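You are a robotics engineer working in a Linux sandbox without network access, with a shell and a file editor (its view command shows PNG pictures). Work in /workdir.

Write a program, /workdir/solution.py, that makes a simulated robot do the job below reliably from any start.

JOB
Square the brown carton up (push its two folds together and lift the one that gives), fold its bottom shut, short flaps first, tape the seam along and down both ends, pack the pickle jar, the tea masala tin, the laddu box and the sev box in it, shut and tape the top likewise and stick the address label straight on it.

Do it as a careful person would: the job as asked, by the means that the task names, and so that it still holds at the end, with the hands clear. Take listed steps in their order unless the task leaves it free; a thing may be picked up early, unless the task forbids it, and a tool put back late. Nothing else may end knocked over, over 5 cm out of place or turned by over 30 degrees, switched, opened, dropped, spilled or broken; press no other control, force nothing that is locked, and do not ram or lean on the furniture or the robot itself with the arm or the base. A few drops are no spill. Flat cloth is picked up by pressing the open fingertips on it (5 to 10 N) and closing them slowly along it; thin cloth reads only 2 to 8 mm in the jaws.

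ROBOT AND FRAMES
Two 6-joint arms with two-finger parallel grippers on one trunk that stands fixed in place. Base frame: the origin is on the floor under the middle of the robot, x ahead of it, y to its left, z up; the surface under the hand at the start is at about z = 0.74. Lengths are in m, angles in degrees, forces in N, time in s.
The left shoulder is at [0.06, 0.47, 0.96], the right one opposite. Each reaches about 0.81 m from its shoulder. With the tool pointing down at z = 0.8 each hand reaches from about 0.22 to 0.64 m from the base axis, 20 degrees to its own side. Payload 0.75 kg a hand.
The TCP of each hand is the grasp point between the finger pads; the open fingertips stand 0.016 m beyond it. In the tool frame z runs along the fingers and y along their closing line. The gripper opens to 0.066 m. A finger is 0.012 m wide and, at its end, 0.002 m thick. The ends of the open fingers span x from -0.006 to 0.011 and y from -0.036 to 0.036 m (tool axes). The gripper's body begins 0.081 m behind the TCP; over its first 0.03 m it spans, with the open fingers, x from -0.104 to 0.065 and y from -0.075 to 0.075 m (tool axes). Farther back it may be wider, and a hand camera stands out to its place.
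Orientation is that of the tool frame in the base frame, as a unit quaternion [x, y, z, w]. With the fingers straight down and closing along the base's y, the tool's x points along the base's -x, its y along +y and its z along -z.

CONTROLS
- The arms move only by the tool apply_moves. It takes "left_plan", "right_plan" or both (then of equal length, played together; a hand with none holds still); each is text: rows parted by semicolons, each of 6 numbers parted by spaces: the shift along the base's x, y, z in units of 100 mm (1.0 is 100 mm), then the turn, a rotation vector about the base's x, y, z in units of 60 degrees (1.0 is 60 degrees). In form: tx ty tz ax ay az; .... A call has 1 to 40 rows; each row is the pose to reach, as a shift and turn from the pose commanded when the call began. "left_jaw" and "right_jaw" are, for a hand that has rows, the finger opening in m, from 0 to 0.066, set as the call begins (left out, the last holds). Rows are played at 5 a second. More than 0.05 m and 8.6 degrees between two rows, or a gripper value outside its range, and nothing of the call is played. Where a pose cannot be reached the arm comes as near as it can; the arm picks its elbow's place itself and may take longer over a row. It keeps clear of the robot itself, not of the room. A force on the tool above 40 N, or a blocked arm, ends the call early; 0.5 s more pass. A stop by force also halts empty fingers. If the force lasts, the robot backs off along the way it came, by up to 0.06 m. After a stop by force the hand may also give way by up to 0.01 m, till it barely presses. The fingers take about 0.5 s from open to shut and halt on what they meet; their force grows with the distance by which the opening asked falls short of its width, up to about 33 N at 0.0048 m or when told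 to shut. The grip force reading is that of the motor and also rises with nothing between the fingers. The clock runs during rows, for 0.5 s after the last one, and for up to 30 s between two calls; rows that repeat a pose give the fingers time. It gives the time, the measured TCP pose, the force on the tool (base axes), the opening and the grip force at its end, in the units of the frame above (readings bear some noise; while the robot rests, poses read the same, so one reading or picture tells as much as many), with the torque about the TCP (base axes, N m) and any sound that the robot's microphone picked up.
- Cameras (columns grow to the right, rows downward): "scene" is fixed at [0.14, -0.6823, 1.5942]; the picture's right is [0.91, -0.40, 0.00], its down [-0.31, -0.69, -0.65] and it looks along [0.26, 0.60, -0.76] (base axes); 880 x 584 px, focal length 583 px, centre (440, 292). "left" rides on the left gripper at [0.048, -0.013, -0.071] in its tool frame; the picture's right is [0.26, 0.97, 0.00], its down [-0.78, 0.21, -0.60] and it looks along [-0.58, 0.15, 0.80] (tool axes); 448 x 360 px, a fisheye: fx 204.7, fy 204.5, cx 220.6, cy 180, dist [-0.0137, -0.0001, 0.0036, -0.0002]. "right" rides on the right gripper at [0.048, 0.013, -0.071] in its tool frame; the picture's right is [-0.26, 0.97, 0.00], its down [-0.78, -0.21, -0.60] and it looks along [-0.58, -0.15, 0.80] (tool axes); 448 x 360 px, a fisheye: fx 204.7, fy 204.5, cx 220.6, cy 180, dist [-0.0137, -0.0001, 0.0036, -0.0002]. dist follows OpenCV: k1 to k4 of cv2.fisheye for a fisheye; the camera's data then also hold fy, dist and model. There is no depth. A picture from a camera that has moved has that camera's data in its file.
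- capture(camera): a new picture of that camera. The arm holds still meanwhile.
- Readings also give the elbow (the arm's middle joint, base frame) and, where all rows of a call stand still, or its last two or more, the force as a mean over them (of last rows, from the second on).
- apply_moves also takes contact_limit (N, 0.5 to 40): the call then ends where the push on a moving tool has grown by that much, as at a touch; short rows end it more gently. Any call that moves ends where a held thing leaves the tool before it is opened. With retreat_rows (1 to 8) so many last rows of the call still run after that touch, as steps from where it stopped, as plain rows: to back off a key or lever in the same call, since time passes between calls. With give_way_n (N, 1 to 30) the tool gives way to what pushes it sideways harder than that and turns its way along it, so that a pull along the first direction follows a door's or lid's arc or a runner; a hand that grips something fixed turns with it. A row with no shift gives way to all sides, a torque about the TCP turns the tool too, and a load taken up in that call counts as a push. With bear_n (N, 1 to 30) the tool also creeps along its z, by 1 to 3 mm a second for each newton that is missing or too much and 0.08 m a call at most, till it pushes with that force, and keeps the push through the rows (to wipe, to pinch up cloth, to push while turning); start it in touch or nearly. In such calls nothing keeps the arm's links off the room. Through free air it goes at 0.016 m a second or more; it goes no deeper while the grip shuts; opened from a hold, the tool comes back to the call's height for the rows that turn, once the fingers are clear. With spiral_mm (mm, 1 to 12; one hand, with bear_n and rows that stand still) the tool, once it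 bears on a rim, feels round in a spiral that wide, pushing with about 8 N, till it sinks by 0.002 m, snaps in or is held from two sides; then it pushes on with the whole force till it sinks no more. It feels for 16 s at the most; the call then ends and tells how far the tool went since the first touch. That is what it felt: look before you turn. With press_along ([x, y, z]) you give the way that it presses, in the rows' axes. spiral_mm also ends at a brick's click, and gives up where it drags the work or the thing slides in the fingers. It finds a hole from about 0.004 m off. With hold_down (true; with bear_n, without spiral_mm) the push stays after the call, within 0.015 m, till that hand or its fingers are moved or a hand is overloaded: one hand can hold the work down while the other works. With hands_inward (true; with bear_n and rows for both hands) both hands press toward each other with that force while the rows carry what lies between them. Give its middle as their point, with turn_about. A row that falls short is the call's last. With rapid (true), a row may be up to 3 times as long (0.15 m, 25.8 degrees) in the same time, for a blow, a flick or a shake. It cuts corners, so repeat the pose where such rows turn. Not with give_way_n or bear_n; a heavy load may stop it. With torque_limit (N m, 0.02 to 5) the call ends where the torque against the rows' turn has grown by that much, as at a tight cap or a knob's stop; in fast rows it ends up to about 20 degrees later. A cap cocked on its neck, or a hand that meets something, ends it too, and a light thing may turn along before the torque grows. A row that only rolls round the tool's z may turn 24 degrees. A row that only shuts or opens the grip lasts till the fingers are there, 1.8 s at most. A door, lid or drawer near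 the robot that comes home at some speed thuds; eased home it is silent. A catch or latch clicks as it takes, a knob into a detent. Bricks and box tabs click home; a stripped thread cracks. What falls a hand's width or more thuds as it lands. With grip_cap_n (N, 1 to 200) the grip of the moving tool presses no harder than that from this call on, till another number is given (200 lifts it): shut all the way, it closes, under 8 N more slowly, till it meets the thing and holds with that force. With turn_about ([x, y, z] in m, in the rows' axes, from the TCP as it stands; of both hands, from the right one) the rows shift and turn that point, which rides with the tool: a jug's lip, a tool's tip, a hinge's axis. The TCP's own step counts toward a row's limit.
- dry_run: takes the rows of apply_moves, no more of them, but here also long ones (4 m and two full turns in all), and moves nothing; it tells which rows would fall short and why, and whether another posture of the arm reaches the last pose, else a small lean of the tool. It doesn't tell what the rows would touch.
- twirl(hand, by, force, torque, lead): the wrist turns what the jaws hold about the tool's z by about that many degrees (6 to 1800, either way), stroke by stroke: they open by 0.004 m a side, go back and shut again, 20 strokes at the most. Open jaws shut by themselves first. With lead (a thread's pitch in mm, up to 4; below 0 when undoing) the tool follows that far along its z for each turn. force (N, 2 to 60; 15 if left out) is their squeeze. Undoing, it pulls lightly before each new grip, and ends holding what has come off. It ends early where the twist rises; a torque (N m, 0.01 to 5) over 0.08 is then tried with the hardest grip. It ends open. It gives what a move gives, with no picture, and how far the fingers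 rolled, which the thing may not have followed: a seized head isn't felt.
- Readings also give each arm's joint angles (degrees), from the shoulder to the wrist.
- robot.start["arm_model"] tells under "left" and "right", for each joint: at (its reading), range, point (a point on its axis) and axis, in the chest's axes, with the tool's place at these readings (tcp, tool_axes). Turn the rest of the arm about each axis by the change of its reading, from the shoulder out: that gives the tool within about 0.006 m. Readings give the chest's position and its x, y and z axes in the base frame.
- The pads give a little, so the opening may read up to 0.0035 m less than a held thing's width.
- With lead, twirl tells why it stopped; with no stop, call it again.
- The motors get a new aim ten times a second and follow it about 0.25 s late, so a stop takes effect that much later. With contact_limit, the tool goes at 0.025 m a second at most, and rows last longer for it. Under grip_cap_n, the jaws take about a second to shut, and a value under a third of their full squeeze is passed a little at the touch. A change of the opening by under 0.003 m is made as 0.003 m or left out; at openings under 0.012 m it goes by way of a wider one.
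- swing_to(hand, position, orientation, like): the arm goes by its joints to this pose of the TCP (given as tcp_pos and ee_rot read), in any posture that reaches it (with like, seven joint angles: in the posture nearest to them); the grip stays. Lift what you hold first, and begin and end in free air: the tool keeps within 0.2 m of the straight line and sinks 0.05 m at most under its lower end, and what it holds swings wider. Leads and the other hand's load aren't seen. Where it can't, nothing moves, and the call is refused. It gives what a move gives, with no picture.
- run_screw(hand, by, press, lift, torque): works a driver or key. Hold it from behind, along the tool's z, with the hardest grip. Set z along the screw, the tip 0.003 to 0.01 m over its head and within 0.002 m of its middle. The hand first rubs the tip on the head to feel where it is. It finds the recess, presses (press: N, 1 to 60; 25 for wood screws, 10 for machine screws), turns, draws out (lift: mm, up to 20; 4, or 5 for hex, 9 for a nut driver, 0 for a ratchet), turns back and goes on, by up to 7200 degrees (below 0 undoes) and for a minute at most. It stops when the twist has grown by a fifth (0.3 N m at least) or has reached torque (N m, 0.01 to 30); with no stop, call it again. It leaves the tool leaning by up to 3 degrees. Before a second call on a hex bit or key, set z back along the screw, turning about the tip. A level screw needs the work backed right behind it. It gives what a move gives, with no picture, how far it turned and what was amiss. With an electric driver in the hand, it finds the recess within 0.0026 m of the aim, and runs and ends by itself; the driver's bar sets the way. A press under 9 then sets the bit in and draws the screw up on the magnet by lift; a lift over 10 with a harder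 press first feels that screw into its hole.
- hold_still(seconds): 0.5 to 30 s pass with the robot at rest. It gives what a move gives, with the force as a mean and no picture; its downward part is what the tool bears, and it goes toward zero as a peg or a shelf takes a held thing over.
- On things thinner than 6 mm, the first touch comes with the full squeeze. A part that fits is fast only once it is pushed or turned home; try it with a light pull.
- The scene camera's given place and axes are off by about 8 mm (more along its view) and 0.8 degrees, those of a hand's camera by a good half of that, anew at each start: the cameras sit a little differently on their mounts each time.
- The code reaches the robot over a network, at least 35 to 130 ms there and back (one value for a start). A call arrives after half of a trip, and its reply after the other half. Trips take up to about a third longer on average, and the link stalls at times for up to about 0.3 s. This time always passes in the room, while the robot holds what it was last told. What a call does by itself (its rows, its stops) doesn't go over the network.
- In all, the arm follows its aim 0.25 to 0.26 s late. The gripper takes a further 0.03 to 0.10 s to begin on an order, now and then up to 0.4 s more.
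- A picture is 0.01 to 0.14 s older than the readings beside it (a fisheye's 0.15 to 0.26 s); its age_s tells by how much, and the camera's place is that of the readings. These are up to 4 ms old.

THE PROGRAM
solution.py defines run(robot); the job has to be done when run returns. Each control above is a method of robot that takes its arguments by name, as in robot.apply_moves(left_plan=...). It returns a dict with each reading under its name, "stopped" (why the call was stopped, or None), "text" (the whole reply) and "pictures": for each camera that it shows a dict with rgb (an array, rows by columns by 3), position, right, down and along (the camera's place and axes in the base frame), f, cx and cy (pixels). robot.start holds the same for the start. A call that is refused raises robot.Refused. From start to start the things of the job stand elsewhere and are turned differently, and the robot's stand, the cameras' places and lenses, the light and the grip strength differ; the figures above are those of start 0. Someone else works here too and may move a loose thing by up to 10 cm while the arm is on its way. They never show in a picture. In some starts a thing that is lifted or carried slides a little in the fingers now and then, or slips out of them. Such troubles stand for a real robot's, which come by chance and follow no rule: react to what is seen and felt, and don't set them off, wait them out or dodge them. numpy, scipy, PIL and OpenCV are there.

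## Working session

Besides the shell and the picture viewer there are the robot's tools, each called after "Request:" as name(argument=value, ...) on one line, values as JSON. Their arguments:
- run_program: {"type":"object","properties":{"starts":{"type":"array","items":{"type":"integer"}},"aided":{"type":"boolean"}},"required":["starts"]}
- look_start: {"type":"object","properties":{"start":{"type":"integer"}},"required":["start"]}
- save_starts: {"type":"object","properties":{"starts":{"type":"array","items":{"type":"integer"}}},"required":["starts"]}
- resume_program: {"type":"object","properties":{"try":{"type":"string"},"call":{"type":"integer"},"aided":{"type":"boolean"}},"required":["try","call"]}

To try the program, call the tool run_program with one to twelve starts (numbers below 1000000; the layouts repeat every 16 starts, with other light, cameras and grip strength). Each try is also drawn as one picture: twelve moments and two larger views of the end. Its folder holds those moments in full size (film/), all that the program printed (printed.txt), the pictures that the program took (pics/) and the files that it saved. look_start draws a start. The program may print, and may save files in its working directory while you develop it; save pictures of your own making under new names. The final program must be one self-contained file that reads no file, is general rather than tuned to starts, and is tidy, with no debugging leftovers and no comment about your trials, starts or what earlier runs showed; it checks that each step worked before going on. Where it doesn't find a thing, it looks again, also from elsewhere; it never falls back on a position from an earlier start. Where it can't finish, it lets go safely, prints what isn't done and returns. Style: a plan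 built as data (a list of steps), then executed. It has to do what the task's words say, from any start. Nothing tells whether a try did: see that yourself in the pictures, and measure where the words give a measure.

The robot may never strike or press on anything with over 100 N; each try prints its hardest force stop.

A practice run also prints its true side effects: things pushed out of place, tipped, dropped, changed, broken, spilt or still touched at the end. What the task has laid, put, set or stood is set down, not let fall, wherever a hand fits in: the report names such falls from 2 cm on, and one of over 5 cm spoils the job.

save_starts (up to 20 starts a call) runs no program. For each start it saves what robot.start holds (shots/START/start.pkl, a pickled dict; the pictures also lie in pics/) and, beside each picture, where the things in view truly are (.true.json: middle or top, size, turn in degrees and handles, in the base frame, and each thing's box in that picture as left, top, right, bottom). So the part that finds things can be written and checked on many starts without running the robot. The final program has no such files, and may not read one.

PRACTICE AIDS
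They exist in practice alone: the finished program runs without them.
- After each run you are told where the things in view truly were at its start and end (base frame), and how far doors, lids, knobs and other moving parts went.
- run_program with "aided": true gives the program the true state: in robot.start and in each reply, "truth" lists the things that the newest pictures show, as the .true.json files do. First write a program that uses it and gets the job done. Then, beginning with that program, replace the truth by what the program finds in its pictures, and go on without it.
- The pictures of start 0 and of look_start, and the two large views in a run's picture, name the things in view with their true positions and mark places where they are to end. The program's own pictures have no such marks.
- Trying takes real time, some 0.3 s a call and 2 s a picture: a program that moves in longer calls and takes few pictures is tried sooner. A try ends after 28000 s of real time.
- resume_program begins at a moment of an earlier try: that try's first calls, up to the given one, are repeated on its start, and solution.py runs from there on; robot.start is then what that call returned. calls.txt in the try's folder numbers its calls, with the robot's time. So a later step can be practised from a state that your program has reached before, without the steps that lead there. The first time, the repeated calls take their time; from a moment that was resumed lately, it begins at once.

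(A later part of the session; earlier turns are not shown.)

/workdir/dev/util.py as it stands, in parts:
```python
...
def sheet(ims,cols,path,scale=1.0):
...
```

```bash
cd /workdir; cat dev/harness.py dev/fake.py dev/mk.py dev/util.py dev/lay2.py dev/show.py
```

```text
# ================= dev harness (not in the final program)
import pickle, json, time, traceback, os, sys
np.set_printoptions(precision=4, suppress=True, linewidth=200)


class Spy:
    def __init__(self, robot):
        self._r = robot
        self.start = robot.start
        self.Refused = robot.Refused
        self.n = globals().get('RESUME_CALL', 0)
        self.last = robot.start
        self.truth = {t['name']: t for t in robot.start.get('truth', [])}
        self.f = open('log.pkl', 'wb')
        self.tag = ''

    def __getattr__(self, name):
        def call(**kw):
            self.n += 1
            r = getattr(self._r, name)(**kw)
            if 'time_s' in r and 'left_tcp_pos' in r:
                self.last = r
            for t in r.get('truth', []) or []:
                self.truth[t['name']] = t
            self.fresh = r.get('truth', []) or []
            rec = {k: v for k, v in r.items() if k != 'pictures'}
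            pickle.dump(dict(n=self.n, name=name, kw=kw, reply=rec, tag=self.tag,
                             state={k: v for k, v in self.last.items() if k not in ('pictures', 'text', 'truth', 'arm_model')}), self.f)
            self.f.flush()
            if r.get('stopped'):
                LOG(f'  [{self.n}] stopped:', r['stopped'])
            extra = {k: v for k, v in r.items() if any(w in k for w in ('sound', 'heard', 'short', 'note'))}
            if extra:
                LOG(f'  [{self.n}]', extra)
            return r
        return call


_logf = None


def LOG(*a):
    global _logf
    if _logf is None:
        _logf = open('log.txt', 'w')
    print(*a, file=_logf, flush=True)


def save_state(robot, **things):
    """Keeps what the program knows, for resume_program from this call."""
    def enc(o):
        if isinstance(o, Rig):
            return {k: v for k, v in o.__dict__.items() if k not in ('robot', 'state')}
        return o
    import copyreg
    sys.modules['solmod'] = _module()
    pickle.dump({k: _plain(enc(v)) for k, v in things.items()}, open(f'state_{robot.n}.pkl', 'wb'))
    LOG('== state saved at call', robot.n, robot.tag, 't', robot.last['time_s'])


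def _module():
    import types
    return types.ModuleType('solmod')


def _plain(o):
    if isinstance(o, dict):
        return {k: _plain(v) for k, v in o.items()}
    if isinstance(o, (list, tuple)):
        return type(o)(_plain(v) for v in o)
    if hasattr(o, '__dict__') and type(o).__name__ in globals() and not isinstance(o, np.ndarray):
        return {'__cls__': type(o).__name__, **{k: _plain(v) for k, v in o.__dict__.items() if k not in ('robot', 'state', 'rig')}}
    return o


def _live(o):
    if isinstance(o, dict):
        d = {k: _live(v) for k, v in o.items() if k != '__cls__'}
        if '__cls__' in o:
            obj = object.__new__(globals()[o['__cls__']]); obj.__dict__.update(d); return obj
        return d
    if isinstance(o, (list, tuple)):
        return type(o)(_live(v) for v in o)
    return o


def load_state(rig):
    d = _live(pickle.load(open(f'/workdir/runs/{RESUME_TRY}/state_{RESUME_CALL}.pkl', 'rb')))
    rig.__dict__.update(d.pop('rig'))
    return d


def mount_of(rig, h):
    return Pose(vec(0.048, -0.013 * SIDE[h], -0.071), np.column_stack([vec(0.26 * SIDE[h], 0.97, 0), vec(-0.78, 0.21 * SIDE[h], -0.6), vec(-0.58, 0.15 * SIDE[h], 0.8)]))


def look_pose(h, target, along, closing, dist, up=0.25):
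    R = tool(vec(0, 0, 0), along, closing).R
    M = mount_of(None, h)
    return Pose(target - R @ (dist * unit(M.R @ vec(0, -up, 1)) + M.p), R)


_oldview = Rig.view


def _view(self, camera):
    v = _oldview(self, camera)
    os.makedirs('v', exist_ok=True)
    pickle.dump(_plain(v), open(f'v/{self.robot.n:04d}_{camera}.pkl', 'wb'))
    return v


Rig.view = _view


def TR(robot, *words):
    out = []
    for n, t in robot.truth.items():
        if not words or any(w in n for w in words):
            out.append(n.replace('brown carton', 'C') + ':' + (str(t['now']) if 'now' in t else str(t.get('centre', t.get('top'))) + f"/{t.get('yaw')}/{t.get('tilt', '')}"))
    LOG('   truth', '; '.join(out))


def box_from_truth(T):
    """Box frame (x left->right wall, z to top flaps, front wall at +y) and squareness from a truth list."""
    T = {t['name'].replace('brown carton', '').strip(): t for t in T if 'brown carton' in t['name']}
    th0 = T['left wall']['now'] if 'left wall' in T else 180 - T['back wall']['now'] if 'back wall' in T else 90.
    def pts(th):
        c, s = np.cos(np.radians(th)), np.sin(np.radians(th))
        W = {'front': vec(-0.07 * c, 0.07 * s + 0.002, 0), 'back': vec(0.07 * c, -0.07 * s - 0.002, 0),
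             'left': vec(-0.105 - 0.002 * s, -0.002 * c, 0), 'right': vec(0.105 + 0.002 * s, 0.002 * c, 0)}
        out = []
        for n, t in T.items():
            w = n.split()
            if n == '': out.append((W['front'], t['centre']))
            elif w[-1] == 'wall': out.append((W[w[0]], t['centre']))
            elif w[-1] == 'flap': out.append((W[w[0]] + Z * (0.048 if w[0] in ('front', 'back') else 0.044) * (1 if w[1] == 'top' else -1), t['pivot']))
        return np.array([o[0] for o in out]), np.array([o[1] for o in out])
    a, b = pts(th0)
    if len(a) < 3: return None, th0, {}
    R = Rotation.align_vectors(b - b.mean(0), a - a.mean(0))[0].as_matrix()
    return Pose(b.mean(0) - R @ a.mean(0), R), th0, {''.join(x[0] for x in n.split()[:2]).replace('ba', 'k'): t['now'] for n, t in T.items() if 'flap' in n}


def BOX(rig, tag='', cams=('scene',)):
    T = {}
    for cam in cams:
        rig.view(cam)
        T.update({t['name']: t for t in rig.robot.fresh})
    B, th, flaps = box_from_truth(list(T.values()))
    if B is not None:
        LOG(f'  BOX {tag} [{rig.robot.n}] p', B.p.round(4), 'x', round(heading(B.R[:, 0]), 1), round(np.degrees(np.arcsin(B.R[2, 0])), 1), 'z up', round(np.degrees(np.arccos(np.clip(B.R[2, 2], -1, 1))), 1), 'th', th, flaps)
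    return B, th, flaps


def TRUE_CARTON(rig, tag='', cams=('scene',), old=None):
    T = {}
    for cam in cams:
        rig.view(cam)
        T.update({t['name']: t for t in rig.robot.fresh})
    B, th, _ = box_from_truth(list(T.values()))
    flaps = dict(old.flaps) if old else {}
    flaps.update({tuple(n.split()[2:4]): t['now'] for n, t in T.items() if 'flap' in n})
    K = Carton(B, th, flaps) if not (old and globals().get('FAKE')) else old
    LOG(f'  K {tag} [{rig.robot.n}]', B.p.round(3), 'x', round(heading(B.R[:, 0]), 1), round(np.degrees(np.arcsin(B.R[2, 0])), 1), 'zup', round(np.degrees(np.arccos(np.clip(B.R[2, 2], -1, 1))), 1), 'th', th,
        ' '.join(e + ':' + ','.join(str(round(K.flaps[w, e])) + ('' if f'brown carton {w} {e} flap' in T else '?') for w in WALLS) for e in ENDS))
    rig.solids['carton'] = list(K.panels().values())
    return K


def TRUE_WORLD(rig, start):
    T = {}
    for s in (start % 16, start % 16 + 16):
        for c in ('scene', 'left', 'right'):
            for t in json.load(open(f'/workdir/shots/{s}/pics/000_{c}.true.json'))['things']: T.setdefault(t['name'], t)
    if start % 16 == 1: T['red tape gun'] = dict(centre=[0.446, -0.28, 0.769], yaw=-7)
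    if 'red tape gun' not in T: T['red tape gun'] = dict(centre=[0.46, T['address label']['centre'][1] + 0.17, 0.769], yaw=-2)
    if 'address label' not in T: T['address label'] = dict(centre=[0.39, T['red tape gun']['centre'][1] - 0.17, 0.815], yaw=-95)
    for n in ('pickle jar', 'tea masala tin', 'laddu box', 'sev box', 'yellow tray'):
        if n not in T: continue
        t = T[n]; rig.solids[n] = [Solid(Pose(t['centre'], turn(Z, t['yaw'])), np.array(t['size']) / 2, 'jar' in n or 'tin' in n)]
    t = T['address label']; rig.solids['feeder'] = [Solid(Pose((*t['centre'][:2], 0.778), turn(Z, t['yaw'])), (0.055, 0.09, 0.038))]
    t = T['red tape gun']; G = flat_pose(*t['centre'][:2], t['yaw'], 0.769) @ Pose((0.139, -0.055, 0))
    rig.solids['gun'] = [Solid(G @ Pose((-0.107, 0.06, 0)), (0.052, 0.052, 0.029), True), Solid(G @ Pose((-0.23, 0.038, 0)), (0.062, 0.012, 0.018)), Solid(G @ Pose((-0.06, 0.01, 0)), (0.075, 0.025, 0.029))]
    rig.solids['leaflet'] = [Solid(Pose((0.61, 0, TABLE), turn(Y, 30)) @ Pose((0.1, 0, 0.15)), (0.1, 0.25, 0.17))]
    return T, G
# runs solution.py against an ideal kinematic robot (no contacts, blank pictures), to catch path errors before a real try
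import sys,os,pickle,glob,numpy as np
from scipy.spatial.transform import Rotation
g={'__name__':'sol','FAKE':True}; os.makedirs('/workdir/tmp/fake',exist_ok=True); os.chdir('/workdir/tmp/fake')
exec(compile(open('/workdir/solution.py').read(),'solution.py','exec'),g)
def readlog(run):
    out=[];f=open(run+'/log.pkl','rb')
    while True:
        try: out.append(pickle.load(f))
        except EOFError: return out
class Fake:
    class Refused(Exception): pass
    def __init__(s):
        st=g['RESUME_TRY'].split('start')[1] if 'RESUME_TRY' in g else '0'
        s.start=pickle.load(open(f'/workdir/shots/{int(st)%16}/start.pkl','rb')); s.pics=s.start['pictures']; s.truth=[]
        if 'RESUME_TRY' in g:
            L=[r for r in readlog('/workdir/runs/'+g['RESUME_TRY']) if r['n']<=g['RESUME_CALL']]
            s.start={**s.start,**L[-1]['state']}
            T={t['name']:t for r in L for t in r['reply'].get('truth',[]) or []}; s.truth=list(T.values()); s.start['truth']=s.truth
        s.st={k:v for k,v in s.start.items() if k!='pictures'}; s.st['stopped']=None; s.st['text']=''; s.rows=0
    def apply_moves(s,**k):
        for h in ('left','right'):
            if h+'_jaw' in k: s.st[h+'_width']=k[h+'_jaw']
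            if h+'_plan' not in k: continue
            rows=np.array([r.split() for r in k[h+'_plan'].split(';')],float)/np.repeat([10,3/np.pi],3)
            P=g['Pose'](s.st[h+'_tcp_pos'],Rotation.from_quat(s.st[h+'_ee_rot']).as_matrix()); q=np.delete(s.st[h+'_joint angles'],2)
            P=getattr(s,h,P)
            for r in rows: Q=P.nudged(r); q=g['joints_for'](h,Q)[0]
            setattr(s,h,Q); s.st[h+'_tcp_pos']=list(Q.p); s.st[h+'_ee_rot']=list(Rotation.from_matrix(Q.R).as_quat()); s.st[h+'_joint angles']=list(np.insert(q,2,0))
        s.st['time_s']+=len(rows)/5+0.5
        return dict(s.st)
    def capture(s,camera): return dict(pictures={camera:s.pics[camera]},truth=s.truth)
    def hold_still(s,seconds): return dict(s.st)
f=Fake(); t0=f.st['time_s']; g['run'](f); print('fake ok, sim s',round(f.st['time_s']-t0))
import sys,glob
src=''.join(open(f).read() for f in sorted(glob.glob('/workdir/src/[a-z]_*.py')))
if len(sys.argv)>1:
    src+=open('/workdir/dev/harness.py').read()+'\n\n'
    for a in sys.argv[2:]: src+=a+'\n'
    src+=open(sys.argv[1]).read()
open('/workdir/solution.py','w').write(src)
compile(src,'solution.py','exec')
import sys,json,pickle,glob,os
sys.path.insert(0,'/workdir/src')
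import numpy as np, cv2
from PIL import Image
np.set_printoptions(precision=4,suppress=True,linewidth=200)
def load_src(files=None):
    g={}
    for f in sorted(glob.glob('/workdir/src/[a-z]_*.py')):
        if files and os.path.basename(f)[0] not in files: continue
        exec(compile(open(f).read(),f,'exec'),g)
    g={k:v for k,v in g.items() if not k.startswith('__')}
    return g
def loadpic(path):
    d=json.load(open(path[:-4]+'.json')); d['rgb']=np.array(Image.open(path).convert('RGB')); return d
def truth(start):
    T={}
    for c in ['scene','left','right']:
        for t in json.load(open(f'/workdir/shots/{start}/pics/000_{c}.true.json'))['things']: T[t['name']]=t
    return T
def sheet(ims,cols,path,scale=1.0):
    ims=[np.array(Image.open(i).convert('RGB')) if isinstance(i,str) else i for i in ims]
    ims=[cv2.resize(i,None,fx=scale,fy=scale,interpolation=cv2.INTER_CUBIC if scale>1 else cv2.INTER_AREA) if scale!=1 else i for i in ims]
    h=max(i.shape[0] for i in ims); w=max(i.shape[1] for i in ims)
    rows=(len(ims)+cols-1)//cols
    W=np.zeros((rows*h,cols*w,3),np.uint8)
    for k,i in enumerate(ims):
        if i.ndim==2: i=np.dstack([i]*3)
        W[k//cols*h:k//cols*h+i.shape[0],k%cols*w:k%cols*w+i.shape[1]]=i
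    Image.fromarray(W).save(path)
def draw(view,segs,s=2,col=(0,255,0),im=None,pose=None):
    if im is None: im=cv2.resize(view.rgb,None,fx=s,fy=s,interpolation=cv2.INTER_CUBIC)
    for a,b in segs:
        P=np.linspace(a,b,12); q=(view.project(P,pose)+0.5)*s-0.5
        cv2.polylines(im,[np.round(np.clip(q,-1e4,1e4)*16).astype(np.int32)],False,col,1,cv2.LINE_AA,4)
    return im
def lastrun(k=1): return sorted(glob.glob('/workdir/runs/*'),key=lambda p:(int(os.path.basename(p).split('_')[0]),os.path.getmtime(p)))[-k]
def live(o,G):
    if isinstance(o,dict):
        d={k:live(v,G) for k,v in o.items() if k!='__cls__'}
        if '__cls__' in o:
            obj=object.__new__(G[o['__cls__']]); obj.__dict__.update(d); return obj
        return d
    if isinstance(o,(list,tuple)): return type(o)(live(v,G) for v in o)
    return o
def views(run,G):
    return {os.path.basename(f)[:-4]:live(pickle.load(open(f,'rb')),G) for f in sorted(glob.glob(run+'/v/*.pkl'))}
from util import *
def world(s):
    T={}
    for k in (s%16,s%16+16):
        for c in ('scene','left','right'):
            for t in json.load(open(f'/workdir/shots/{k}/pics/000_{c}.true.json'))['things']: T.setdefault(t['name'],t)
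    if s%16==1: T['red tape gun']=dict(centre=[0.446,-0.28,0.769],yaw=-7)
    return T
if __name__=='__main__':
    names=set()
    for s in range(16):
        T=world(s); names|=set(T)
        f=lambda n:('%.3f,%.3f/%d'%(*T[n]['centre'][:2],T[n]['yaw']) if n in T else '-')
        print(s,'front',f('brown carton'),'gun',f('red tape gun'),'label',f('address label'),'feed',f('label feeder'),'tray',f('yellow tray'),'leaf',*[f(n) for n in T if 'leaf' in n or 'instr' in n or 'sheet' in n])
    print(sorted(n for n in names if 'brown carton' not in n)); T=world(0); print(T['address label'],T.get('label feeder'),world(2).get('label feeder'))
# usage: show.py [run] [first] [last] [cols] [scale] ; contact sheet of the program's pictures
from util import *
import argparse
p=argparse.ArgumentParser(); p.add_argument('-r',default=None); p.add_argument('-a',type=int,default=0); p.add_argument('-b',type=int,default=99999)
p.add_argument('-c',type=int,default=4); p.add_argument('-s',type=float,default=1.0); p.add_argument('-k',default=''); p.add_argument('-crop',default=None); p.add_argument('-n',default=None); p.add_argument('-o',default='a')
a=p.parse_args()
run=lastrun() if a.r is None else sorted(glob.glob('/workdir/runs/'+a.r+'*'))[0]
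ims=[]
for f in sorted(glob.glob(run+'/v/*.pkl')):
    name=os.path.basename(f)[:-4]; n=int(name[:4])
    if a.a<=n<=a.b and a.k in name and (a.n is None or n in map(int,a.n.split(','))):
        im=pickle.load(open(f,'rb'))['rgb']
        if 'scene' in name:
            if a.crop: x0,y0,x1,y1=map(int,a.crop.split(',')); im=im[y0:y1,x0:x1]
            k=min(448/im.shape[1],360/im.shape[0])*a.s
        else: k=a.s
        im=cv2.resize(im,None,fx=k,fy=k,interpolation=cv2.INTER_CUBIC if k>1 else cv2.INTER_AREA)
        cv2.putText(im,name,(3,12),0,0.45,(255,255,0),1); ims.append(im)
sheet(ims,a.c,f'/workdir/tmp/{a.o}.png'); print(run,len(ims))
```

```bash
cd /workdir; for f in 7 9 10 14 16 17 18 19; do echo "#### e_$f"; cat dev/e_$f.py; done
```

```text
#### e_7
def tip_pose(C,u,z,lean,offset,v=0.0,sway=0.0):
    """closing along u; lean>0 puts the hand toward +u; the tip point at `offset` along +u of the tool is at (u,z)."""
    R=C.R@turn(X,sway)@turn(Y,lean); T=tool(C@vec(u,v,z),R@-Z,R@-X)
    return T.shifted(T.R@vec(0,offset,-0.016))
def cs(a): return np.cos(np.radians(a)),np.sin(np.radians(a))
def run(robot):
    robot=Spy(robot); rig=Rig(robot); S=load_state(rig); C=S['C']
    def tips(w=0.033): LOG('   tips',((C.inv()@(rig.pose('left')@vec(0,-0.002,0.016)))*1000).round(1),((C.inv()@(rig.pose('right')@vec(0,-w,0.016)))*1000).round(1))
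    C=C@Pose((0.0045,0,0)); bias=np.zeros(2)
    def left(du,z): return tip_pose(C,-0.175+du,0.0036+z+bias[0],-30,0.002)
    def hook(th,sq,lift):
        c,s=cs(th); F=vec(0.21+0.14*c,0.14*s); F=F-sq*unit(F)
        return tip_pose(C,-0.175+F[0],0.004+F[1]+lift+bias[1],6,0.033)
    def tip(h): return C.inv()@(rig.pose(h)@vec(0,-0.002 if h=='left' else -0.033,0.016))
    rig.move(left=left(-0.015,0.07),right=hook(2,-0.015,0.07),by_joints=True,jaws={'left':0,'right':0.066})
    for k in range(4):
        rig.move(left=left(-0.02,0.008),right=hook(2,-0.02,0.008),speed=0.06,rest=1)
        rig.move(left=left(-0.01,0.002),right=hook(2,-0.01,0.002),speed=0.03,rest=1)
        rig.move(left=left(-0.002,0.0),right=hook(2,-0.002,0),speed=0.03,rest=1,free=False); tips()
        e=vec(tip('left')[2]-0.0036,tip('right')[2]-0.009)
        if np.abs(e).max()<0.001: break
        bias-=0.8*e
    BOX(rig,'touch')
    save_state(robot,rig=rig,C=C,bias=bias)
    for part in (((2,0.004,0.002,0.004),(4,0.008,0.008,0.008),(6,0.012,0.008,0.01)),((12,0.013,0.003,0.011),),((25,0.013,0.002,0.011),),((45,0.009,0.001,0.007),(60,0.006,0,0.005),(75,0.004,0,0.004))):
        rig.move(left=[left(p[3],0.0) for p in part],right=[hook(*p[:3]) for p in part],speed=0.03,rest=1,free=False); tips(); B,th,_=BOX(rig)
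    if th<30: return
    rig.move(right=[hook(65,0.003,0),hook(52,0,0),hook(48,-0.01,0.015)],speed=0.05,rest=1); B,th,_=BOX(rig,'rest')
    save_state(robot,rig=rig,C=C)
    A0=(C.inv()@B.p)[0]-0.105-0.07*cs(th)[0]; Lu=A0+0.065*cs(th)[0]-0.004*cs(th)[1]
    def pair(t,sq):
        c,s=cs(t); L=vec(Lu,0.004+0.065*s+0.004*c); A=Lu-0.065*c+0.004*s
        K=vec(A+0.21+0.14*c+0.004*(1+c)/s,0.008+0.14*s); O=K-0.035*0.707/s*vec(c,s); d=unit(K-L)
        L=L+sq*vec(1,0); O=O-sq*d
        return tip_pose(C,*L,-np.interp(t,[55,110],[45,62]),0.002),tip_pose(C,*O,45,0.0175)
    def go(part,**k):
        P=[pair(*x) for x in part]; return rig.move(left=[p[0] for p in P],right=[p[1] for p in P],**k)
    go([(th,-0.02)],jaws={'right':0.035},speed=0.08,rest=1)
    for goal in (100,106,112):
        go([(th,0.002)]+[(t,0.004) for t in np.linspace(th+3,goal,6)],speed=0.04,rest=2,free=False); tips(0.0175); BOX(rig,f'push {goal}')
        go([(goal-11,0.002),(goal-22,0),(goal-22,-0.012)],speed=0.04,rest=2); B,th,_=BOX(rig,'rest')
    save_state(robot,rig=rig,C=C,B=B)
#### e_9
exec(open('/workdir/dev/e_7.py').read().split('def run')[0])
def run(robot):
    robot=Spy(robot); rig=Rig(robot); S=load_state(rig); C=S['C']; bias=S['bias']
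    def tips(w=0.033): LOG('   tips',((C.inv()@(rig.pose('left')@vec(0,-0.002,0.016)))*1000).round(1),((C.inv()@(rig.pose('right')@vec(0,-w,0.016)))*1000).round(1))
    def left(du,z): return tip_pose(C,-0.175+du,0.0036+z+bias[0],-30,0.002)
    def hook(th,sq,lift):
        c,s=cs(th); F=vec(0.21+0.14*c,0.14*s); F=F-sq*unit(F)
        return tip_pose(C,-0.175+F[0],0.004+F[1]+lift+bias[1],np.interp(th,[25,90],[6,30]),0.033)
    part=((2,0.004,0.002,0.004),(4,0.008,0.008,0.008),(6,0.012,0.008,0.01),(12,0.013,0.003,0.011),(25,0.009,0.002,0.008))
    rig.move(left=[left(p[3],0.0) for p in part],right=[hook(*p[:3]) for p in part],speed=0.03,rest=1,free=False); tips(); B,th,_=BOX(rig)
    part=((40,0.005,0,0.004),(55,0.003,-0.001,0.002),(68,0.002,-0.003,0.001),(78,0.002,-0.006,0.001))
    rig.move(left=[left(p[3],0.0) for p in part],right=[hook(*p[:3]) for p in part],speed=0.04,rest=1,free=False); tips(); B,th,_=BOX(rig)
    save_state(robot,rig=rig,C=C,bias=bias)
    rig.move(left=[left(-0.02,0.03),left(-0.11,0.13)],speed=0.1); B,th,_=BOX(rig,'left off')
    for goal in (100,120,128):
        rig.move(right=[hook(t,0,-0.006) for t in np.linspace(th+3,goal,4)],speed=0.04,rest=2,free=False); tips(); B,th,_=BOX(rig,f'push {goal}')
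    rig.move(right=[hook(t,0,0) for t in (120,110,100,90)],speed=0.04,rest=2,free=False); tips(); BOX(rig,'back')
    rig.move(right=[hook(82,0,0.003),hook(78,0,0.04)],speed=0.04,rest=2); B,th,_=BOX(rig,'rest')
    rig.state=robot.hold_still(seconds=10); B,th,_=BOX(rig,'wait')
    save_state(robot,rig=rig,C=C,B=B)
#### e_10
exec(open('/workdir/dev/lib1.py').read())
def run(robot):
    robot=Spy(robot); rig=Rig(robot); S=load_state(rig); C=S['C']; B=S['B']; th=78.5
    def top(B,th,t,sink):
        A=B@vec(-0.07*cs(th)[0],0.07*cs(th)[1],0)
        p=A+B.R@vec(0.07+(0.14+0.004-sink)*cs(t)[0],-(0.14+0.004-sink)*cs(t)[1],0)
        return tool(p,-Z-0.45*B.R[:,0],B.R[:,2]*-1).ahead(-0.016)
    rig.move(left=parked('left'),jaws={'right':0},by_joints=True,speed=0.2)
    for goal,hold in ((134,0),(134,6),(142,0),(150,0)):
        rig.move(right=top(B,th,th,-0.03),by_joints=True,speed=0.15,rest=1)
        rig.move(right=top(B,th,th,-0.008),speed=0.05,rest=1)
        rig.move(right=top(B,th,th,0.004),speed=0.03,rest=1,free=False); BOX(rig,'on')
        rig.move(right=[top(B,th,t,0.004) for t in np.linspace(th,goal,8)],speed=0.06,rest=1+5*hold,free=False); BOX(rig,f'push {goal}')
        rig.move(right=[top(B,th,t,0.0) for t in np.linspace(goal,115,4)]+[top(B,th,110,-0.04)],speed=0.06,rest=1); B,th,_=BOX(rig,'rest')
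        save_state(robot,rig=rig,C=C,B=B,th=th)
#### e_14
exec(open('/workdir/dev/lib1.py').read())
import itertools
def run(robot):
    robot=Spy(robot); rig=Rig(robot); S=load_state(rig); B=S['B']; TRUE_WORLD(rig,1)
    rig.solids['carton']=list(Carton(B).panels().values())
    E=Pose((0.37,0.0,TABLE+0.118),np.column_stack([-Y,-X,-Z]))
    def way(a):
        P=B.nudged(a*B.to(E)); low=(P@BOXC)[:,2].min()
        return P.shifted(Z*(TABLE-low+0.02*min(1,8*a,8*(1-a))))
    P={}
    for h in HANDS:
        def score(o):
            g=[pinch(way(a),h,*o) for a in np.linspace(0,1,7)]
            return min(rig.room(h,[g[0].ahead(-0.04),g[0]],0.04,touch=['carton']),rig.room(h,g,0.0,ignore=['carton']))
        P[h]=max(itertools.product((25,30,35,40,45),[-1],(1,-1),(-0.03,-0.015,0,0.015)),key=score); LOG(h,P[h],score(P[h]))
    def hands(B,back=0): return {h:pinch(B,h,*P[h]).ahead(-back) for h in HANDS}
    rig.travel(**hands(B,0.04),jaws={'left':0.04,'right':0.04},rest=1)
    rig.move(**hands(B,0.02),speed=0.05); rig.move(**hands(B),speed=0.05,rest=1)
    rig.move(jaws={'left':0,'right':0},rest=4,free=False); TRUE_CARTON(rig,'pinched'); LOG(rig.width('left'),rig.width('right'))
    save_state(robot,rig=rig,B=B)
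    rig.move(**hands(B.shifted(Z*0.06)),speed=0.06,rest=3,free=False); TRUE_CARTON(rig,'lift'); LOG([rig.force(h) for h in HANDS])
    rig.move(**hands(B.shifted(Z*0.03)),speed=0.06,rest=3,free=False); LOG([rig.force(h) for h in HANDS])
    W=[hands(way(a)) for a in np.linspace(0,1,17)[2:]]
    rig.move(**{h:[w[h] for w in W[:7]] for h in HANDS},speed=0.08,spin=25,free=False); TRUE_CARTON(rig,'half')
    rig.move(**{h:[w[h] for w in W[7:]] for h in HANDS},speed=0.08,spin=25,free=False,rest=1); TRUE_CARTON(rig,'down')
    rig.move(jaws={'left':0.03,'right':0.03},rest=3)
    rig.move(**{h:p.shifted(Z*0.04-X*0.03) for h,p in hands(E).items()}); K=TRUE_CARTON(rig,'free')
    save_state(robot,rig=rig,K=K)
#### e_16
exec(open('/workdir/dev/lib1.py').read())
def run(robot):
    robot=Spy(robot); rig=Rig(robot); S=load_state(rig); K=S['K']
    E=Pose((0.39,-0.04,TABLE+0.118),turn(Z,-30)@turn(X,180))
    K=carry(rig,K,E,{'left':'left','right':'right'},'bottom',range(-60,61,15),(-0.03,0,0.03))
    save_state(robot,rig=rig,K=K)
    K=fold(rig,K,{'left':'left','right':'right'},'bottom',[(-20,0.055,0),(0,0.055,0),(30,0.055,0),(60,0.048,0),(90,0.035,0),(110,0.034,0.002),(126,0.034,0.005)],10,leans=(-5,5,15,25))
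    save_state(robot,rig=rig,K=K)
    K=fold(rig,K,{'left':'back','right':'front'},'bottom',[(-20,0.055,0),(0,0.055,0),(15,0.055,0),(25,0.055,0),(40,0.055,0),(70,0.05,0),(90,0.045,0.005)],8,xs=(-0.04,-0.02,0,0.02,0.04))
    save_state(robot,rig=rig,K=K)
#### e_17
exec(open('/workdir/dev/lib1.py').read())
def bent(K,end,**a): return Carton(K.pose,K.corner,{**K.flaps,**{(w,end):v for w,v in a.items()}})
def top_frame(K,end):
    """on the long flaps' hinge level, x along the seam toward the robot's right, z up"""
    x=K.pose.R[:,0]*np.sign(-K.pose.R[1,0]); x=unit(x*vec(1,1,0))
    return Pose(K.pose@(ENDS[end]*0.048*Z),np.column_stack([x,np.cross(Z,x),Z]))
def wedge(F,hand,tilt,sway,flip,y):
    s=-SIDE[hand]; R=turn(X,sway)@turn(Y,s*tilt)
    tip=vec(-s*0.049,y,-0.007)
    return F@tool(tip+R@vec(s*0.034,0,0.016),R@-Z,R@X*flip)
def run(robot):
    robot=Spy(robot); rig=Rig(robot); S=load_state(rig); K=S['K']; end='bottom'; F=top_frame(K,end)
    best=[]
    for holder in HANDS:
        for A in ('front','back'):
            pin=other(holder); K2=bent(K,end,**{A:38})
            rig.solids['carton']=[s for n,s in K.panels().items() if n not in (('left',end),('right',end))]+[K2.panels()[A,end]]
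            o1=list(itertools.product((24,28,32),range(-30,31,10),(1,-1),(-0.02,-0.01,0,0.01,0.02)))
            w1=[[wedge(F,holder,*o).shifted(Z*z) for z in (0.09,0.05,0)] for o in o1]
            r1=sorted([(min(rig.room(holder,w,0.066),0.02),i) for i,w in enumerate(w1)],reverse=True)[:20]
            rig.solids['carton']=[s for n,s in bent(K,end,left=90,right=90).panels().items() if n!=(A,end)]
            o2=list(itertools.product(range(-60,61,15),(1,-1),(-0.08,-0.06,-0.04,0.04,0.06,0.08)))
            w2=[[grasp(K,A,end,*o).ahead(-0.04)]+[grasp(bent(K,end,**{A:a}),A,end,*o) for a in (0,19,38)] for o in o2]
            r2=sorted([(min(rig.room(pin,w[:2],0.03),rig.room(pin,w[1:],0.004),0.02),i) for i,w in enumerate(w2)],reverse=True)[:60]
            b1={i:rig.balls(holder,ease(holder,w1[i])[0],0.066) for _,i in r1}; b2={i:rig.balls(pin,ease(pin,w2[i][1:])[0],0.004) for _,i in r2}
            c=max((min(s1,s2,apart(b1[i][:,None],b2[j][None]).min()-0.015)+0.1*(s1+s2),i,j) for s1,i in r1 for s2,j in r2)
            LOG(holder,A,round(c[0],4),o1[c[1]],o2[c[2]],round(r1[0][0],4),round(r2[0][0],4))
            best.append((c[0],holder,A,w1[c[1]],o2[c[2]],w2[c[2]]))
    _,holder,A,w1,o2,w2=max(best,key=lambda b:b[0]); pin=other(holder)
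    rig.solids['carton']=list(K.panels().values())
    rig.travel(**{holder:w1[0],pin:w2[0]},jaws={holder:0.066,pin:0.03},rest=1)
    rig.move(**{pin:w2[1]},speed=0.05,rest=1); rig.move(jaws={pin:0},rest=4,free=False); LOG(rig.width(pin))
    rig.move(**{holder:w1[1:]},speed=0.06,rest=1,free=False); TRUE_CARTON(rig,'wedge',old=K)
    rig.move(**{pin:[grasp(bent(K,end,**{A:a}),A,end,*o2) for a in (10,20,30,38)]},spin=20,rest=1,free=False); TRUE_CARTON(rig,'38',old=K)
    rig.move(**{holder:w1[1::-1]},speed=0.08,rest=1); K2=TRUE_CARTON(rig,'out',old=bent(K,end,**{A:38,'left':88,'right':88}))
    save_state(robot,rig=rig,K=K2,A=A,pin=pin,o2=o2)
#### e_18
exec(open('/workdir/dev/lib1.py').read())
def run(robot):
    robot=Spy(robot); rig=Rig(robot); S=load_state(rig); K=S['K']; end='bottom'; F=top_frame(K,end); o2=S['o2']
    stops=[(-20,0.055,0),(0,0.055,0),(20,0.055,0),(40,0.055,0),(65,0.05,0),(90,0.04,0.002),(90,0.04,0.005)]
    W=push_options(rig,K,'right','front',end,stops,(-0.02,0,0.02,0.04))
    rig.travel(right=W[0],jaws={'right':0})
    for k in (2,4,6):
        rig.move(right=W[k-1:k+1],speed=0.06,free=False,rest=1); K=TRUE_CARTON(rig,str(stops[k]),old=bent(K,end,front=stops[k][0]))
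    g=rig.goal('left')
    rig.move(left=[grasp(bent(K,end,back=15),'back',end,*o2)],jaws={'left':0.03},rest=1)
    rig.move(left=rig.goal('left').ahead(-0.085)); K=TRUE_CARTON(rig,'released',old=bent(K,end,back=0))
    V=push_options(rig,K,'left','back',end,stops,(0,-0.02,-0.04,-0.06))
    rig.travel(left=V[0],jaws={'left':0})
    for k in (2,4,6):
        rig.move(left=V[k-1:k+1],speed=0.06,free=False,rest=1); K=TRUE_CARTON(rig,str(stops[k]),old=bent(K,end,back=stops[k][0]))
    rig.state=robot.hold_still(seconds=6)
    rig.move(left=V[5:2:-1]+[V[2].ahead(-0.03)],right=W[5:2:-1]+[W[2].ahead(-0.03)],speed=0.08,rest=1)
    K=TRUE_CARTON(rig,'rest',old=bent(K,end,back=42,front=42))
    save_state(robot,rig=rig,K=K)
#### e_19
exec(open('/workdir/dev/lib1.py').read())
def run(robot):
    robot=Spy(robot); rig=Rig(robot); S=load_state(rig); K=S['K']; end='bottom'; F=top_frame(K,end)
    T,G=TRUE_WORLD(rig,1); H=G@GRIP; Gh=GRIP.inv()
    rig.move(left=rig.goal('left').shifted(Z*0.06),right=rig.goal('right').shifted(Z*0.06))
    rig.travel(left=parked('left'),right=H.shifted(Z*0.09),jaws={'right':0.05,'left':0.066})
    rig.move(right=H.shifted(Z*0.03),rest=1); rig.move(right=H,speed=0.05,rest=1)
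    rig.move(jaws={'right':0},rest=5,free=False)
    rig.move(right=H.shifted(Z*0.06),speed=0.06,rest=1); rig.view('right'); gun_truth(robot,rig,Gh)
    del rig.solids['gun']; rig.load['right']=np.c_[Gh@GUN_BALLS[:,:3],GUN_BALLS[:,3]]
    rig.travel(right=gun_at(F,0.16,0.0,-5)@GRIP,speed=0.15,spin=30,rest=1); rig.view('right'); h,d=gun_truth(robot,rig,Gh)
    Rs=[turn(Y,-le)@turn(Z,fl)@tool(vec(0,0,0),-Z,Y).R for le in (20,30,40,50) for fl in (0,180)]
    ways=[[press_pose(F,0.0,0,z,R) for z in (0.07,0.03,-0.012)] for R in Rs]
    sc=[rig.room('left',w,0.066,touch=['carton'],alone=False) for w in ways]; LOG(np.round(sc,3)); W=ways[int(np.argmax(sc))]
    rig.travel(left=W[0],jaws={'left':0.066},rest=1); rig.move(left=W[1:],speed=0.05,rest=2,free=False)
    K=TRUE_CARTON(rig,'held',old=bent(K,end,front=90,back=90,left=90,right=90)); rig.view('left')
    save_state(robot,rig=rig,K=K,G=G,W=W)
    F=top_frame(K,end)
    def go(tag,*pts,**k):
        rig.move(right=[gun_at(F,*p)@GRIP for p in pts],speed=0.04,rest=1,free=False,**k); LOG(tag,((F.inv()@rig.pose('right')@Gh).p*1000).round(0)); TRUE_CARTON(rig,tag,old=K,cams=('scene','left')); gun_truth(robot,rig,Gh)
    go('down',(0.14,-0.05,-5))
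    go('press',(0.109,-0.05,-5))
    go('up',(0.109,-0.004,-5))
    go('corner',(0.107,0.001,-2),(0.103,0.002,0),(0.07,0.002,0))
    LOG([t for t in robot.fresh if 'tape' in t['name']], robot.last['text'][-300:])
    save_state(robot,rig=rig,K=K,G=G,W=W)
```

```bash
cd /workdir; for f in 21 31 23 25 27 29; do echo "#### e_$f"; cat dev/e_$f.py; done
```

```text
#### e_21
exec(open('/workdir/dev/lib1.py').read())
def run(robot):
    robot=Spy(robot); rig=Rig(robot); S=load_state(rig); K=S['K']; end='bottom'; F=top_frame(K,end); W=S['W']
    rig.view('right'); grip=(TRUE_GUN(rig)@ROLLER).inv()@rig.pose('right'); LOG(grip.p)
    def P(pts): return [gun_at(F,*p)@grip for p in pts]
    def go(tag,*pts,free=False,cams=('scene',),**k):
        rig.move(right=P(pts),speed=0.04,spin=20,rest=1,free=free,**k)
        for c in cams: rig.view(c)
        gunlog(rig,F,tag)
    go('near',(0.145,-0.045,-8),free=True)
    go('near',(0.13,-0.052,-8),free=True)
    go('press',(0.097,-0.052,-10))
    go('up',(0.097,-0.028,-10))
    go('up',(0.097,-0.01,-10))
    go('corner',(0.108,0.004,-6),(0.109,0.012,-3),(0.100,0.009,0))
    go('top',(0.09,0.006,0),(0.07,0.005,0))
    rest=[(0.0,0.005,22),(-0.09,0.005,52),(-0.112,0.006,57),(-0.12,0.002,58),(-0.116,-0.008,58),(-0.108,-0.02,58),(-0.108,-0.05,58),(-0.111,-0.052,35)]
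    sweep=rig.balls('right',ease('right',P([(0.07,0.005,0),(0.035,0.005,11),(-0.045,0.005,37)]+rest))[0]); LOG('ease',ease('right',P(rest))[1])
    V=anchor_way(rig,K,F,sweep,(0.0,0.04,0.08),(0.052,))
    rig.move(left=W[1],speed=0.06)
    rig.travel(left=V[0],jaws={'left':0},speed=0.15); rig.move(left=V[1:],speed=0.05,rest=1,free=False); K=TRUE_CARTON(rig,'anchor',old=K)
    save_state(robot,rig=rig,K=K,G=S['G'],V=V,grip=grip)
    go('end',*rest[:2]); go('round',*rest[2:4]); go('round',*rest[4:6]); go('down',rest[6]); TRUE_CARTON(rig,'down',old=K)
    save_state(robot,rig=rig,K=K,G=S['G'],V=V,grip=grip)
    go('tilt',(-0.108,-0.05,47)); go('tilt',(-0.111,-0.05,38)); go('tilt',(-0.115,-0.05,30))
    go('away',(-0.15,-0.05,40)); go('away',(-0.16,0.05,40),free=True)
    rig.move(left=V[0]); rig.travel(right=S['G'].shifted(Z*0.15)@GRIP,speed=0.15,spin=30); K=TRUE_CARTON(rig,'done',old=K)
    save_state(robot,rig=rig,K=K,G=S['G'],V=V,grip=grip)
    inspect(rig,F,[((0,0,0),(0,0,-1),0.2),((-0.1,0,-0.02),(1,-0.2,-0.9),0.17),((0.1,0,-0.02),(-0.35,-0.6,-0.8),0.17),((0.1,0,-0.02),(-0.3,-0.3,-1),0.17)])
#### e_31
exec(open('/workdir/dev/lib1.py').read())
def run(robot):
    robot=Spy(robot); rig=Rig(robot); S=load_state(rig); K=S['K']; end='bottom'; F=top_frame(K,end); V=S['V']
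    grip=S['grip']
    def P(pts): return [gun_at(F,*p)@grip for p in pts]
    def go(tag,*pts,free=False,cams=('scene',),**k):
        rig.move(right=P(pts),speed=0.05,spin=20,rest=1,free=free,**k)
        for c in cams: rig.view(c)
        if cams: gunlog(rig,F,tag)
    le=-14
    go('lift',(0.07,0.035,0),(0.135,0.03,0),(0.14,-0.02,-8),(0.135,-0.02,le),free=True)
    for pen in (0.02,0.035,0.048):
        go('press',(0.118-pen,-0.025,le),cams=())
        go(f'down {pen}',(0.118-pen,-0.055,le),cams=())
        go(f'up {pen}',(0.118-pen,-0.022,le))
    TRUE_CARTON(rig,'k',old=K)
    go('off',(0.135,-0.02,le),(0.135,0.03,0),(0.085,0.03,0),free=True)
    go('press top',(0.085,0.003,0))
    go('back',(0.105,0.0,-5),(0.108,-0.003,-12),(0.1,-0.01,le),(0.092,-0.02,le))
    go('back down',(0.092,-0.055,le))
    go('off',(0.135,-0.05,le),(0.135,0.035,0),(0.07,0.04,0),(0.0,0.04,25),(-0.09,0.04,55),(-0.145,0.03,62),(-0.145,-0.03,65),free=True)
    for pen in (0.015,0.03):
        go('press end',(-0.123+pen,-0.03,65),cams=())
        go(f'down {pen}',(-0.123+pen,-0.065,65))
        go(f'off',(-0.14,-0.065,65),(-0.14,-0.03,65),cams=())
    go('away',(-0.16,0.05,40),free=True,cams=())
    rig.move(left=V[0]); rig.travel(right=S['G'].shifted(Z*0.15)@GRIP,speed=0.15,spin=30); K=TRUE_CARTON(rig,'done',old=K)
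    inspect(rig,F,[((-0.1,0,-0.02),(1,-0.2,-0.9),0.17)])
    G=S['G']; rig.move(right=G.shifted(Z*0.03)@GRIP,rest=1); rig.move(right=G@GRIP,speed=0.04,rest=1,free=False); rig.move(jaws={'right':0.06},rest=3); rig.load['right']=np.zeros((0,4)); rig.move(right=rig.goal('right').shifted(Z*0.1))
    peek(rig,'right',F@vec(0.108,0,-0.03),F.R@vec(-0.6,0.8,-0.4),0.17)
#### e_23
exec(open('/workdir/dev/lib1.py').read())
def run(robot):
    robot=Spy(robot); rig=Rig(robot); S=load_state(rig); K=S['K']
    walls={'left':'left','right':'right'}
    E=Pose((0.43,0.0,0.8),np.column_stack([-Y,Z,-X]))
    K=hug(rig,K,E,walls,'front')
    if K is None: return
    save_state(robot,rig=rig,K=K)
    E=Pose((0.375,0.02,0.8),turn(Z,-90))
    K=carry(rig,K,E,walls,'top',range(-60,61,10),(-0.03,-0.015,0,0.015,0.03)); save_state(robot,rig=rig,K=K)
#### e_25
exec(open('/workdir/dev/lib1.py').read())
def run(robot):
    robot=Spy(robot); rig=Rig(robot); S=load_state(rig); K=S['K']; T,G=TRUE_WORLD(rig,1); LOG(K.pose.R)
    K=spread_flaps(rig,K,{'left':'left','right':'right'},'top',-90,2)
    K=spread_flaps(rig,K,{'left':'back','right':'front'},'top',-90,2)
    rig.travel(right=parked('right')); save_state(robot,rig=rig,K=K)
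    places={'pickle jar':(-0.058,0.034,0),'tea masala tin':(-0.057,-0.033,0),'laddu box':(0.069,0,-12),'sev box':(0.008,0,0)}
    inside=[]
    for n,(x,y,lean) in places.items():
        t=T[n]; size=np.array(t['size']); LOG(n,t); cyl='box' not in n
        I=Pose(t['centre'],turn(Z,t['yaw'])); solid=rig.solids.pop(n)
        floor=-0.042 if abs(x)>0.03 else -0.046
        best=[]
        for yaw,pitch,ey in itertools.product(range(0,360,15) if cyl else (0,180),(-20,-10,0,10,20),(90,270)):
            g=tool(vec(0,0,size[2]/2-0.014),turn(X,pitch)@-Z,X).ahead(-0.016)
            A=I@Pose((0,0,0),turn(Z,yaw))@g
            D=K.pose@Pose((x,y,floor+size[2]/2+size[0]/2*np.sin(np.radians(abs(lean)))),turn(Y,lean)@turn(Z,ey-90))
            B=D@g; w=size[0]+0.007
            best.append((min(rig.room('left',[A.shifted(Z*0.08),A],0.066),rig.room('left',[B.shifted(Z*0.13),B],w,touch=['carton'])-1e-4*abs(pitch),0.012-1e-4*abs(pitch))+0.1*ease('left',[A,B])[1],yaw,pitch,ey,A,B,D,g))
        s,yaw,pitch,ey,A,B,D,g=max(best,key=lambda b:b[0]); LOG(round(s,4),yaw,pitch,ey,'finger gap',rig.room('left',[B],w))
        rig.travel(left=A.shifted(Z*0.06),jaws={'left':0.066}); rig.settle(left=A.shifted(Z*0.025)); rig.move(left=A,speed=0.05,rest=1)
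        rig.move(jaws={'left':0},rest=6,free=False,grip_cap_n=20); LOG('w',rig.width('left'),rig.state['left_grip_force'])
        rig.move(left=A.shifted(Z*0.1),rest=1); rig.view('left'); TR(robot,n)
        rig.load['left']=np.array([[*(g.inv()@vec(0,yy,0)),0.035] for yy in ((0,) if cyl else (-0.02,0.02))])
        rig.travel(left=B.shifted(Z*0.13),speed=0.2); rig.settle(left=B.shifted(Z*0.095)); rig.view('left')
        rig.move(left=B.shifted(Z*0.02),speed=0.06); rig.move(left=B.shifted(Z*-0.001),speed=0.04,rest=1,free=False)
        rig.move(jaws={'left':w},rest=3,grip_cap_n=200); rig.load['left']=np.zeros((0,4))
        rig.move(left=[B.ahead(-0.03),B.ahead(-0.03).shifted(Z*0.1)],speed=0.08); rig.view('left'); K=TRUE_CARTON(rig,'packed',old=K)
        if not globals().get('FAKE'): LOG('  in carton',((K.pose.inv()@np.array(robot.truth[n]['centre']))*1000).round(0),robot.truth[n].get('tilt'))
    save_state(robot,rig=rig,K=K)
#### e_27
exec(open('/workdir/dev/lib1.py').read())
def TL(rig,tag,cams=('scene',)):
    for c in cams: rig.view(c)
    t=rig.robot.truth.get('address label',{}); LOG('  LABEL',tag,[rig.robot.n],{k:v for k,v in t.items() if k!='name'},'w',rig.width('right'),'tcp',rig.pose('right').p.round(3))
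def run(robot):
    robot=Spy(robot); rig=Rig(robot); S=load_state(rig); K=S['K']
    L=flat_pose(0.382,-0.46,8,0.815)@Pose((-0.057,0,0))
    rig.solids['feeder']=[Solid(L@Pose((0.057+0.026,0,-0.038)),(0.059,0.06,0.0375))]
    g=label_grip(65,30,1); T=L@g
    rig.solids['label']=[Solid(L@Pose((0.057,0,0)),(0.057,0.038,0.001))]
    rig.travel(right=T.shifted(-L.R[:,0]*0.035),jaws={'right':0.03},rest=2); rig.view('right')
    del rig.solids['label']
    rig.move(right=T.shifted(-L.R[:,0]*0.017),speed=0.05,rest=1); rig.move(right=T,speed=0.04,rest=1); TL(rig,'at',('right','scene'))
    rig.move(jaws={'right':0},rest=4,free=False); TL(rig,'shut',('right',))
    d=unit(-L.R[:,0]+Z*0.6)
    for k in (0.02,0.05,0.1):
        rig.move(right=T.shifted(d*k),speed=0.04,rest=1); TL(rig,k,('right',)) if k<0.1 else None
        if k==0.05: T=T.shifted(0.05*(unit(Z+0.2*X)-d))
    rig.move(right=rig.goal('right').shifted(Z*0.06),speed=0.06,rest=2)
    TL(rig,'up',('right','scene'))
    save_state(robot,rig=rig,K=K,g=g)
#### e_29
exec(open('/workdir/dev/lib1.py').read())
def TL(rig,tag,F,cams=('left',)):
    for c in cams: rig.view(c)
    t=rig.robot.truth.get('address label',{})
    if t: LOG('  LABEL',tag,[rig.robot.n],((F.inv()@vec(*t['centre']))*1000).round(0),'yaw',round(wrap(t['yaw']+90-heading(F.R[:,0]),180),1),t['tilt'],t['foot_top_z'],'w',rig.width('right'),'tip',((F.inv()@rig.pose('right').ahead(0.016).p)*1000).round(0),rig.force('right').round(0))
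def run(robot):
    robot=Spy(robot); rig=Rig(robot); S=load_state(rig); K=S['K']; g=S['g']
    K=TRUE_CARTON(rig,'K',old=K); F=top_frame(K,'bottom').shifted(Z*0.002)
    L=F@Pose((-0.057,-0.02,0))
    def at(h): return (L@g).shifted(Z*h+L.R[:,0]*(0.1-np.sqrt(0.1**2-h**2)))
    rig.load['right']=np.array([(*(g.inv()@(turn(Y,43)@vec(x,y,0))),0.02) for x in (0.04,0.095) for y in (-0.02,0.02)])
    LOG([round(rig.room('right',[at(h)],0,ignore=['carton']),3) for h in (0.07,0.03,0.005)])
    rig.travel(right=at(0.07).shifted(Z*0.03),rest=2); rig.load['right']=np.zeros((0,4))
    TL(rig,'above',F,('scene',))
    rig.move(right=[at(h) for h in (0.07,0.06,0.05,0.04,0.03,0.024)],speed=0.04,rest=1); TL(rig,'laid',F,('scene',))
    opts=attitudes(Y,(20,35),(-40,-20,0,20,40),range(0,360,30)); x1=0.04
    ways=[[press_pose(F,x1,-0.02,z,R) for z in (0.04,0.008,-0.008)] for R in opts]
    sc=[min(rig.room('left',w[:2],0.0,touch=['carton'],alone=False),0.02)-1e-4*abs(w[0].R[:,1]@F.R[:,0])*50 for w in ways]; i=int(np.argmax(sc)); W=ways[i]; R=opts[i]; LOG('press',sc[i],i)
    rig.travel(left=W[0],jaws={'left':0},rest=1); rig.move(left=W[1],speed=0.05,rest=1); rig.move(left=W[2],speed=0.03,rest=2,free=False); TL(rig,'pressed',F,('scene',)); LOG(rig.force('left'))
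    save_state(robot,rig=rig,K=K,g=g,F=F,L=L)
    T=at(0.024).shifted(Z*0.003)
    rig.move(right=T,jaws={'right':0.008},rest=4,free=False); TL(rig,'open',F,('scene',))
    for d in (0.01,0.025,0.05):
        rig.move(right=T.shifted(-L.R[:,0]*d),speed=0.03,rest=1,free=False); TL(rig,d,F,('scene',))
    rig.move(right=rig.goal('right').ahead(-0.05).shifted(Z*0.04),jaws={'right':0.05},rest=2); TL(rig,'away',F,('scene','right'))
    rig.move(left=[W[1],W[0]],rest=2); TL(rig,'free',F,('scene','right')); TRUE_CARTON(rig,'K',old=K)
    rig.move(left=press_pose(F,0.0,-0.02,0.01,R),rest=1)
    rig.move(left=[press_pose(F,x,-0.02,-0.007,R) for x in (0,-0.02)],speed=0.04,rest=1,free=False); TL(rig,'wipe',F,('scene',)); LOG(rig.force('left'))
    rig.move(left=[press_pose(F,x,-0.02,-0.007,R) for x in (-0.05,)],speed=0.04,rest=1,free=False); TL(rig,'wipe',F,('scene',)); LOG(rig.force('left'))
    rig.move(left=rig.goal('left').shifted(Z*0.06),rest=2); TL(rig,'free',F,('scene','right')); TRUE_CARTON(rig,'K',old=K)
```

```bash
cd /workdir; cat dev/gunlib.py; cat dev/e_cal.py; ls runs | tail -30; cd dev; python3 - <<'E'
from util import *
sheet([f'/workdir/shots/{s}/pics/000_scene.png' for s in (0,2,9,12)],2,'/workdir/tmp/a.png',0.9)
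E
```

```text
def gun_truth(robot,rig,Gh):
    if 'red tape gun' not in robot.truth or globals().get('FAKE'): return 0,0
    t=robot.truth['red tape gun']; T=rig.pose('right')
    h=T.inv()@np.array(t['handles'][0]); c=T.inv()@np.array(t['centre']); d=c-h
    e=Gh.R.T@d
    LOG('  gun: handle err',((Gh.inv()@h-vec(-0.233,0.038,0))*1000).round(0),'yaw',round(heading(e)-10.3,1),'pitch',np.degrees(np.arctan2(e[2],e[0])).round(1),'w',rig.width('right'),'F',rig.force('right'),rig.state['right_torque'])
    return h,d
def run(robot):
    robot=Spy(robot); rig=Rig(robot)
    rng=np.random.default_rng(1)
    a=np.array(robot.truth['brown carton left wall']['centre']); b=np.array(robot.truth['brown carton back wall']['centre'])
    C=(a+b)/2
    park={h:tool(vec(0.35,0.42*SIDE[h],1.02),-Z,Y) for h in HANDS}
    for h in HANDS:
        rig.move(left=park['left'],right=park['right'],speed=0.2,by_joints=True)
        M=rig.read(h).inv()@View(robot.start['pictures'][h]).pose if False else None
        T0=Pose(robot.start[h+'_tcp_pos'],Rotation.from_quat(robot.start[h+'_ee_rot']).as_matrix())
        M=T0.inv()@View(robot.start['pictures'][h]).pose
        poses=[]
        while len(poses)<30:
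            p=vec(rng.uniform(0.25,0.52),C[1]+SIDE[h]*rng.uniform(-0.08,0.25),rng.uniform(0.85,1.05))
            az=rng.uniform(-180,180); tilt=rng.uniform(0,70)
            al=turn(Z,az)@turn(Y,-tilt)@(-Z)
            T=tool(p,al,turn(Z,rng.uniform(-180,180))@Y)
            q,spare=joints_for(h,T)
            if spare<0.01 or abs(q[3])>100 or abs(q[5])>140 or not 20<q[4]<115 or q[2]>160: continue
            cam=T@M; d=cam.inv()@C
            # carton above the fingers in the picture
            if abs(d[0]/d[2])>0.4 or not -0.55<d[1]/d[2]<0.0 or d[2]<0.16: continue
            body=T@np.array([[x,y,z] for x in(-.104,.065) for y in(-.075,.075) for z in (-.081,-.2)])
            if body[:,2].min()<0.86 or body[:,0].max()>0.6: continue
            poses.append((q,T))
        q=rig.joints(h)
        while poses:
            i=int(np.argmin([np.abs(p[0]-q).max() for p in poses])); q,T=poses.pop(i)
            rig.move(**{h:T},speed=0.2,spin=40,by_joints=True,rest=2)
            LOG(robot.n,h,q.round(0),(rig.joints(h)-q).round(1),rig.read(h).p-T.p,rig.force(h))
            rig.view(h)
029_start1
030_start1
031_start1
032_start1
033_start1
034_start1
035_start1
036_start1
037_start1
038_start1
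039_start1
040_start1
041_start1
042_start1
043_start1
044_start1
045_start1
046_start1
047_start1
048_start1
049_start1
050_start1
051_start1
052_start1
053_start1
054_start1
055_start1
056_start1
057_start1
058_start1
```

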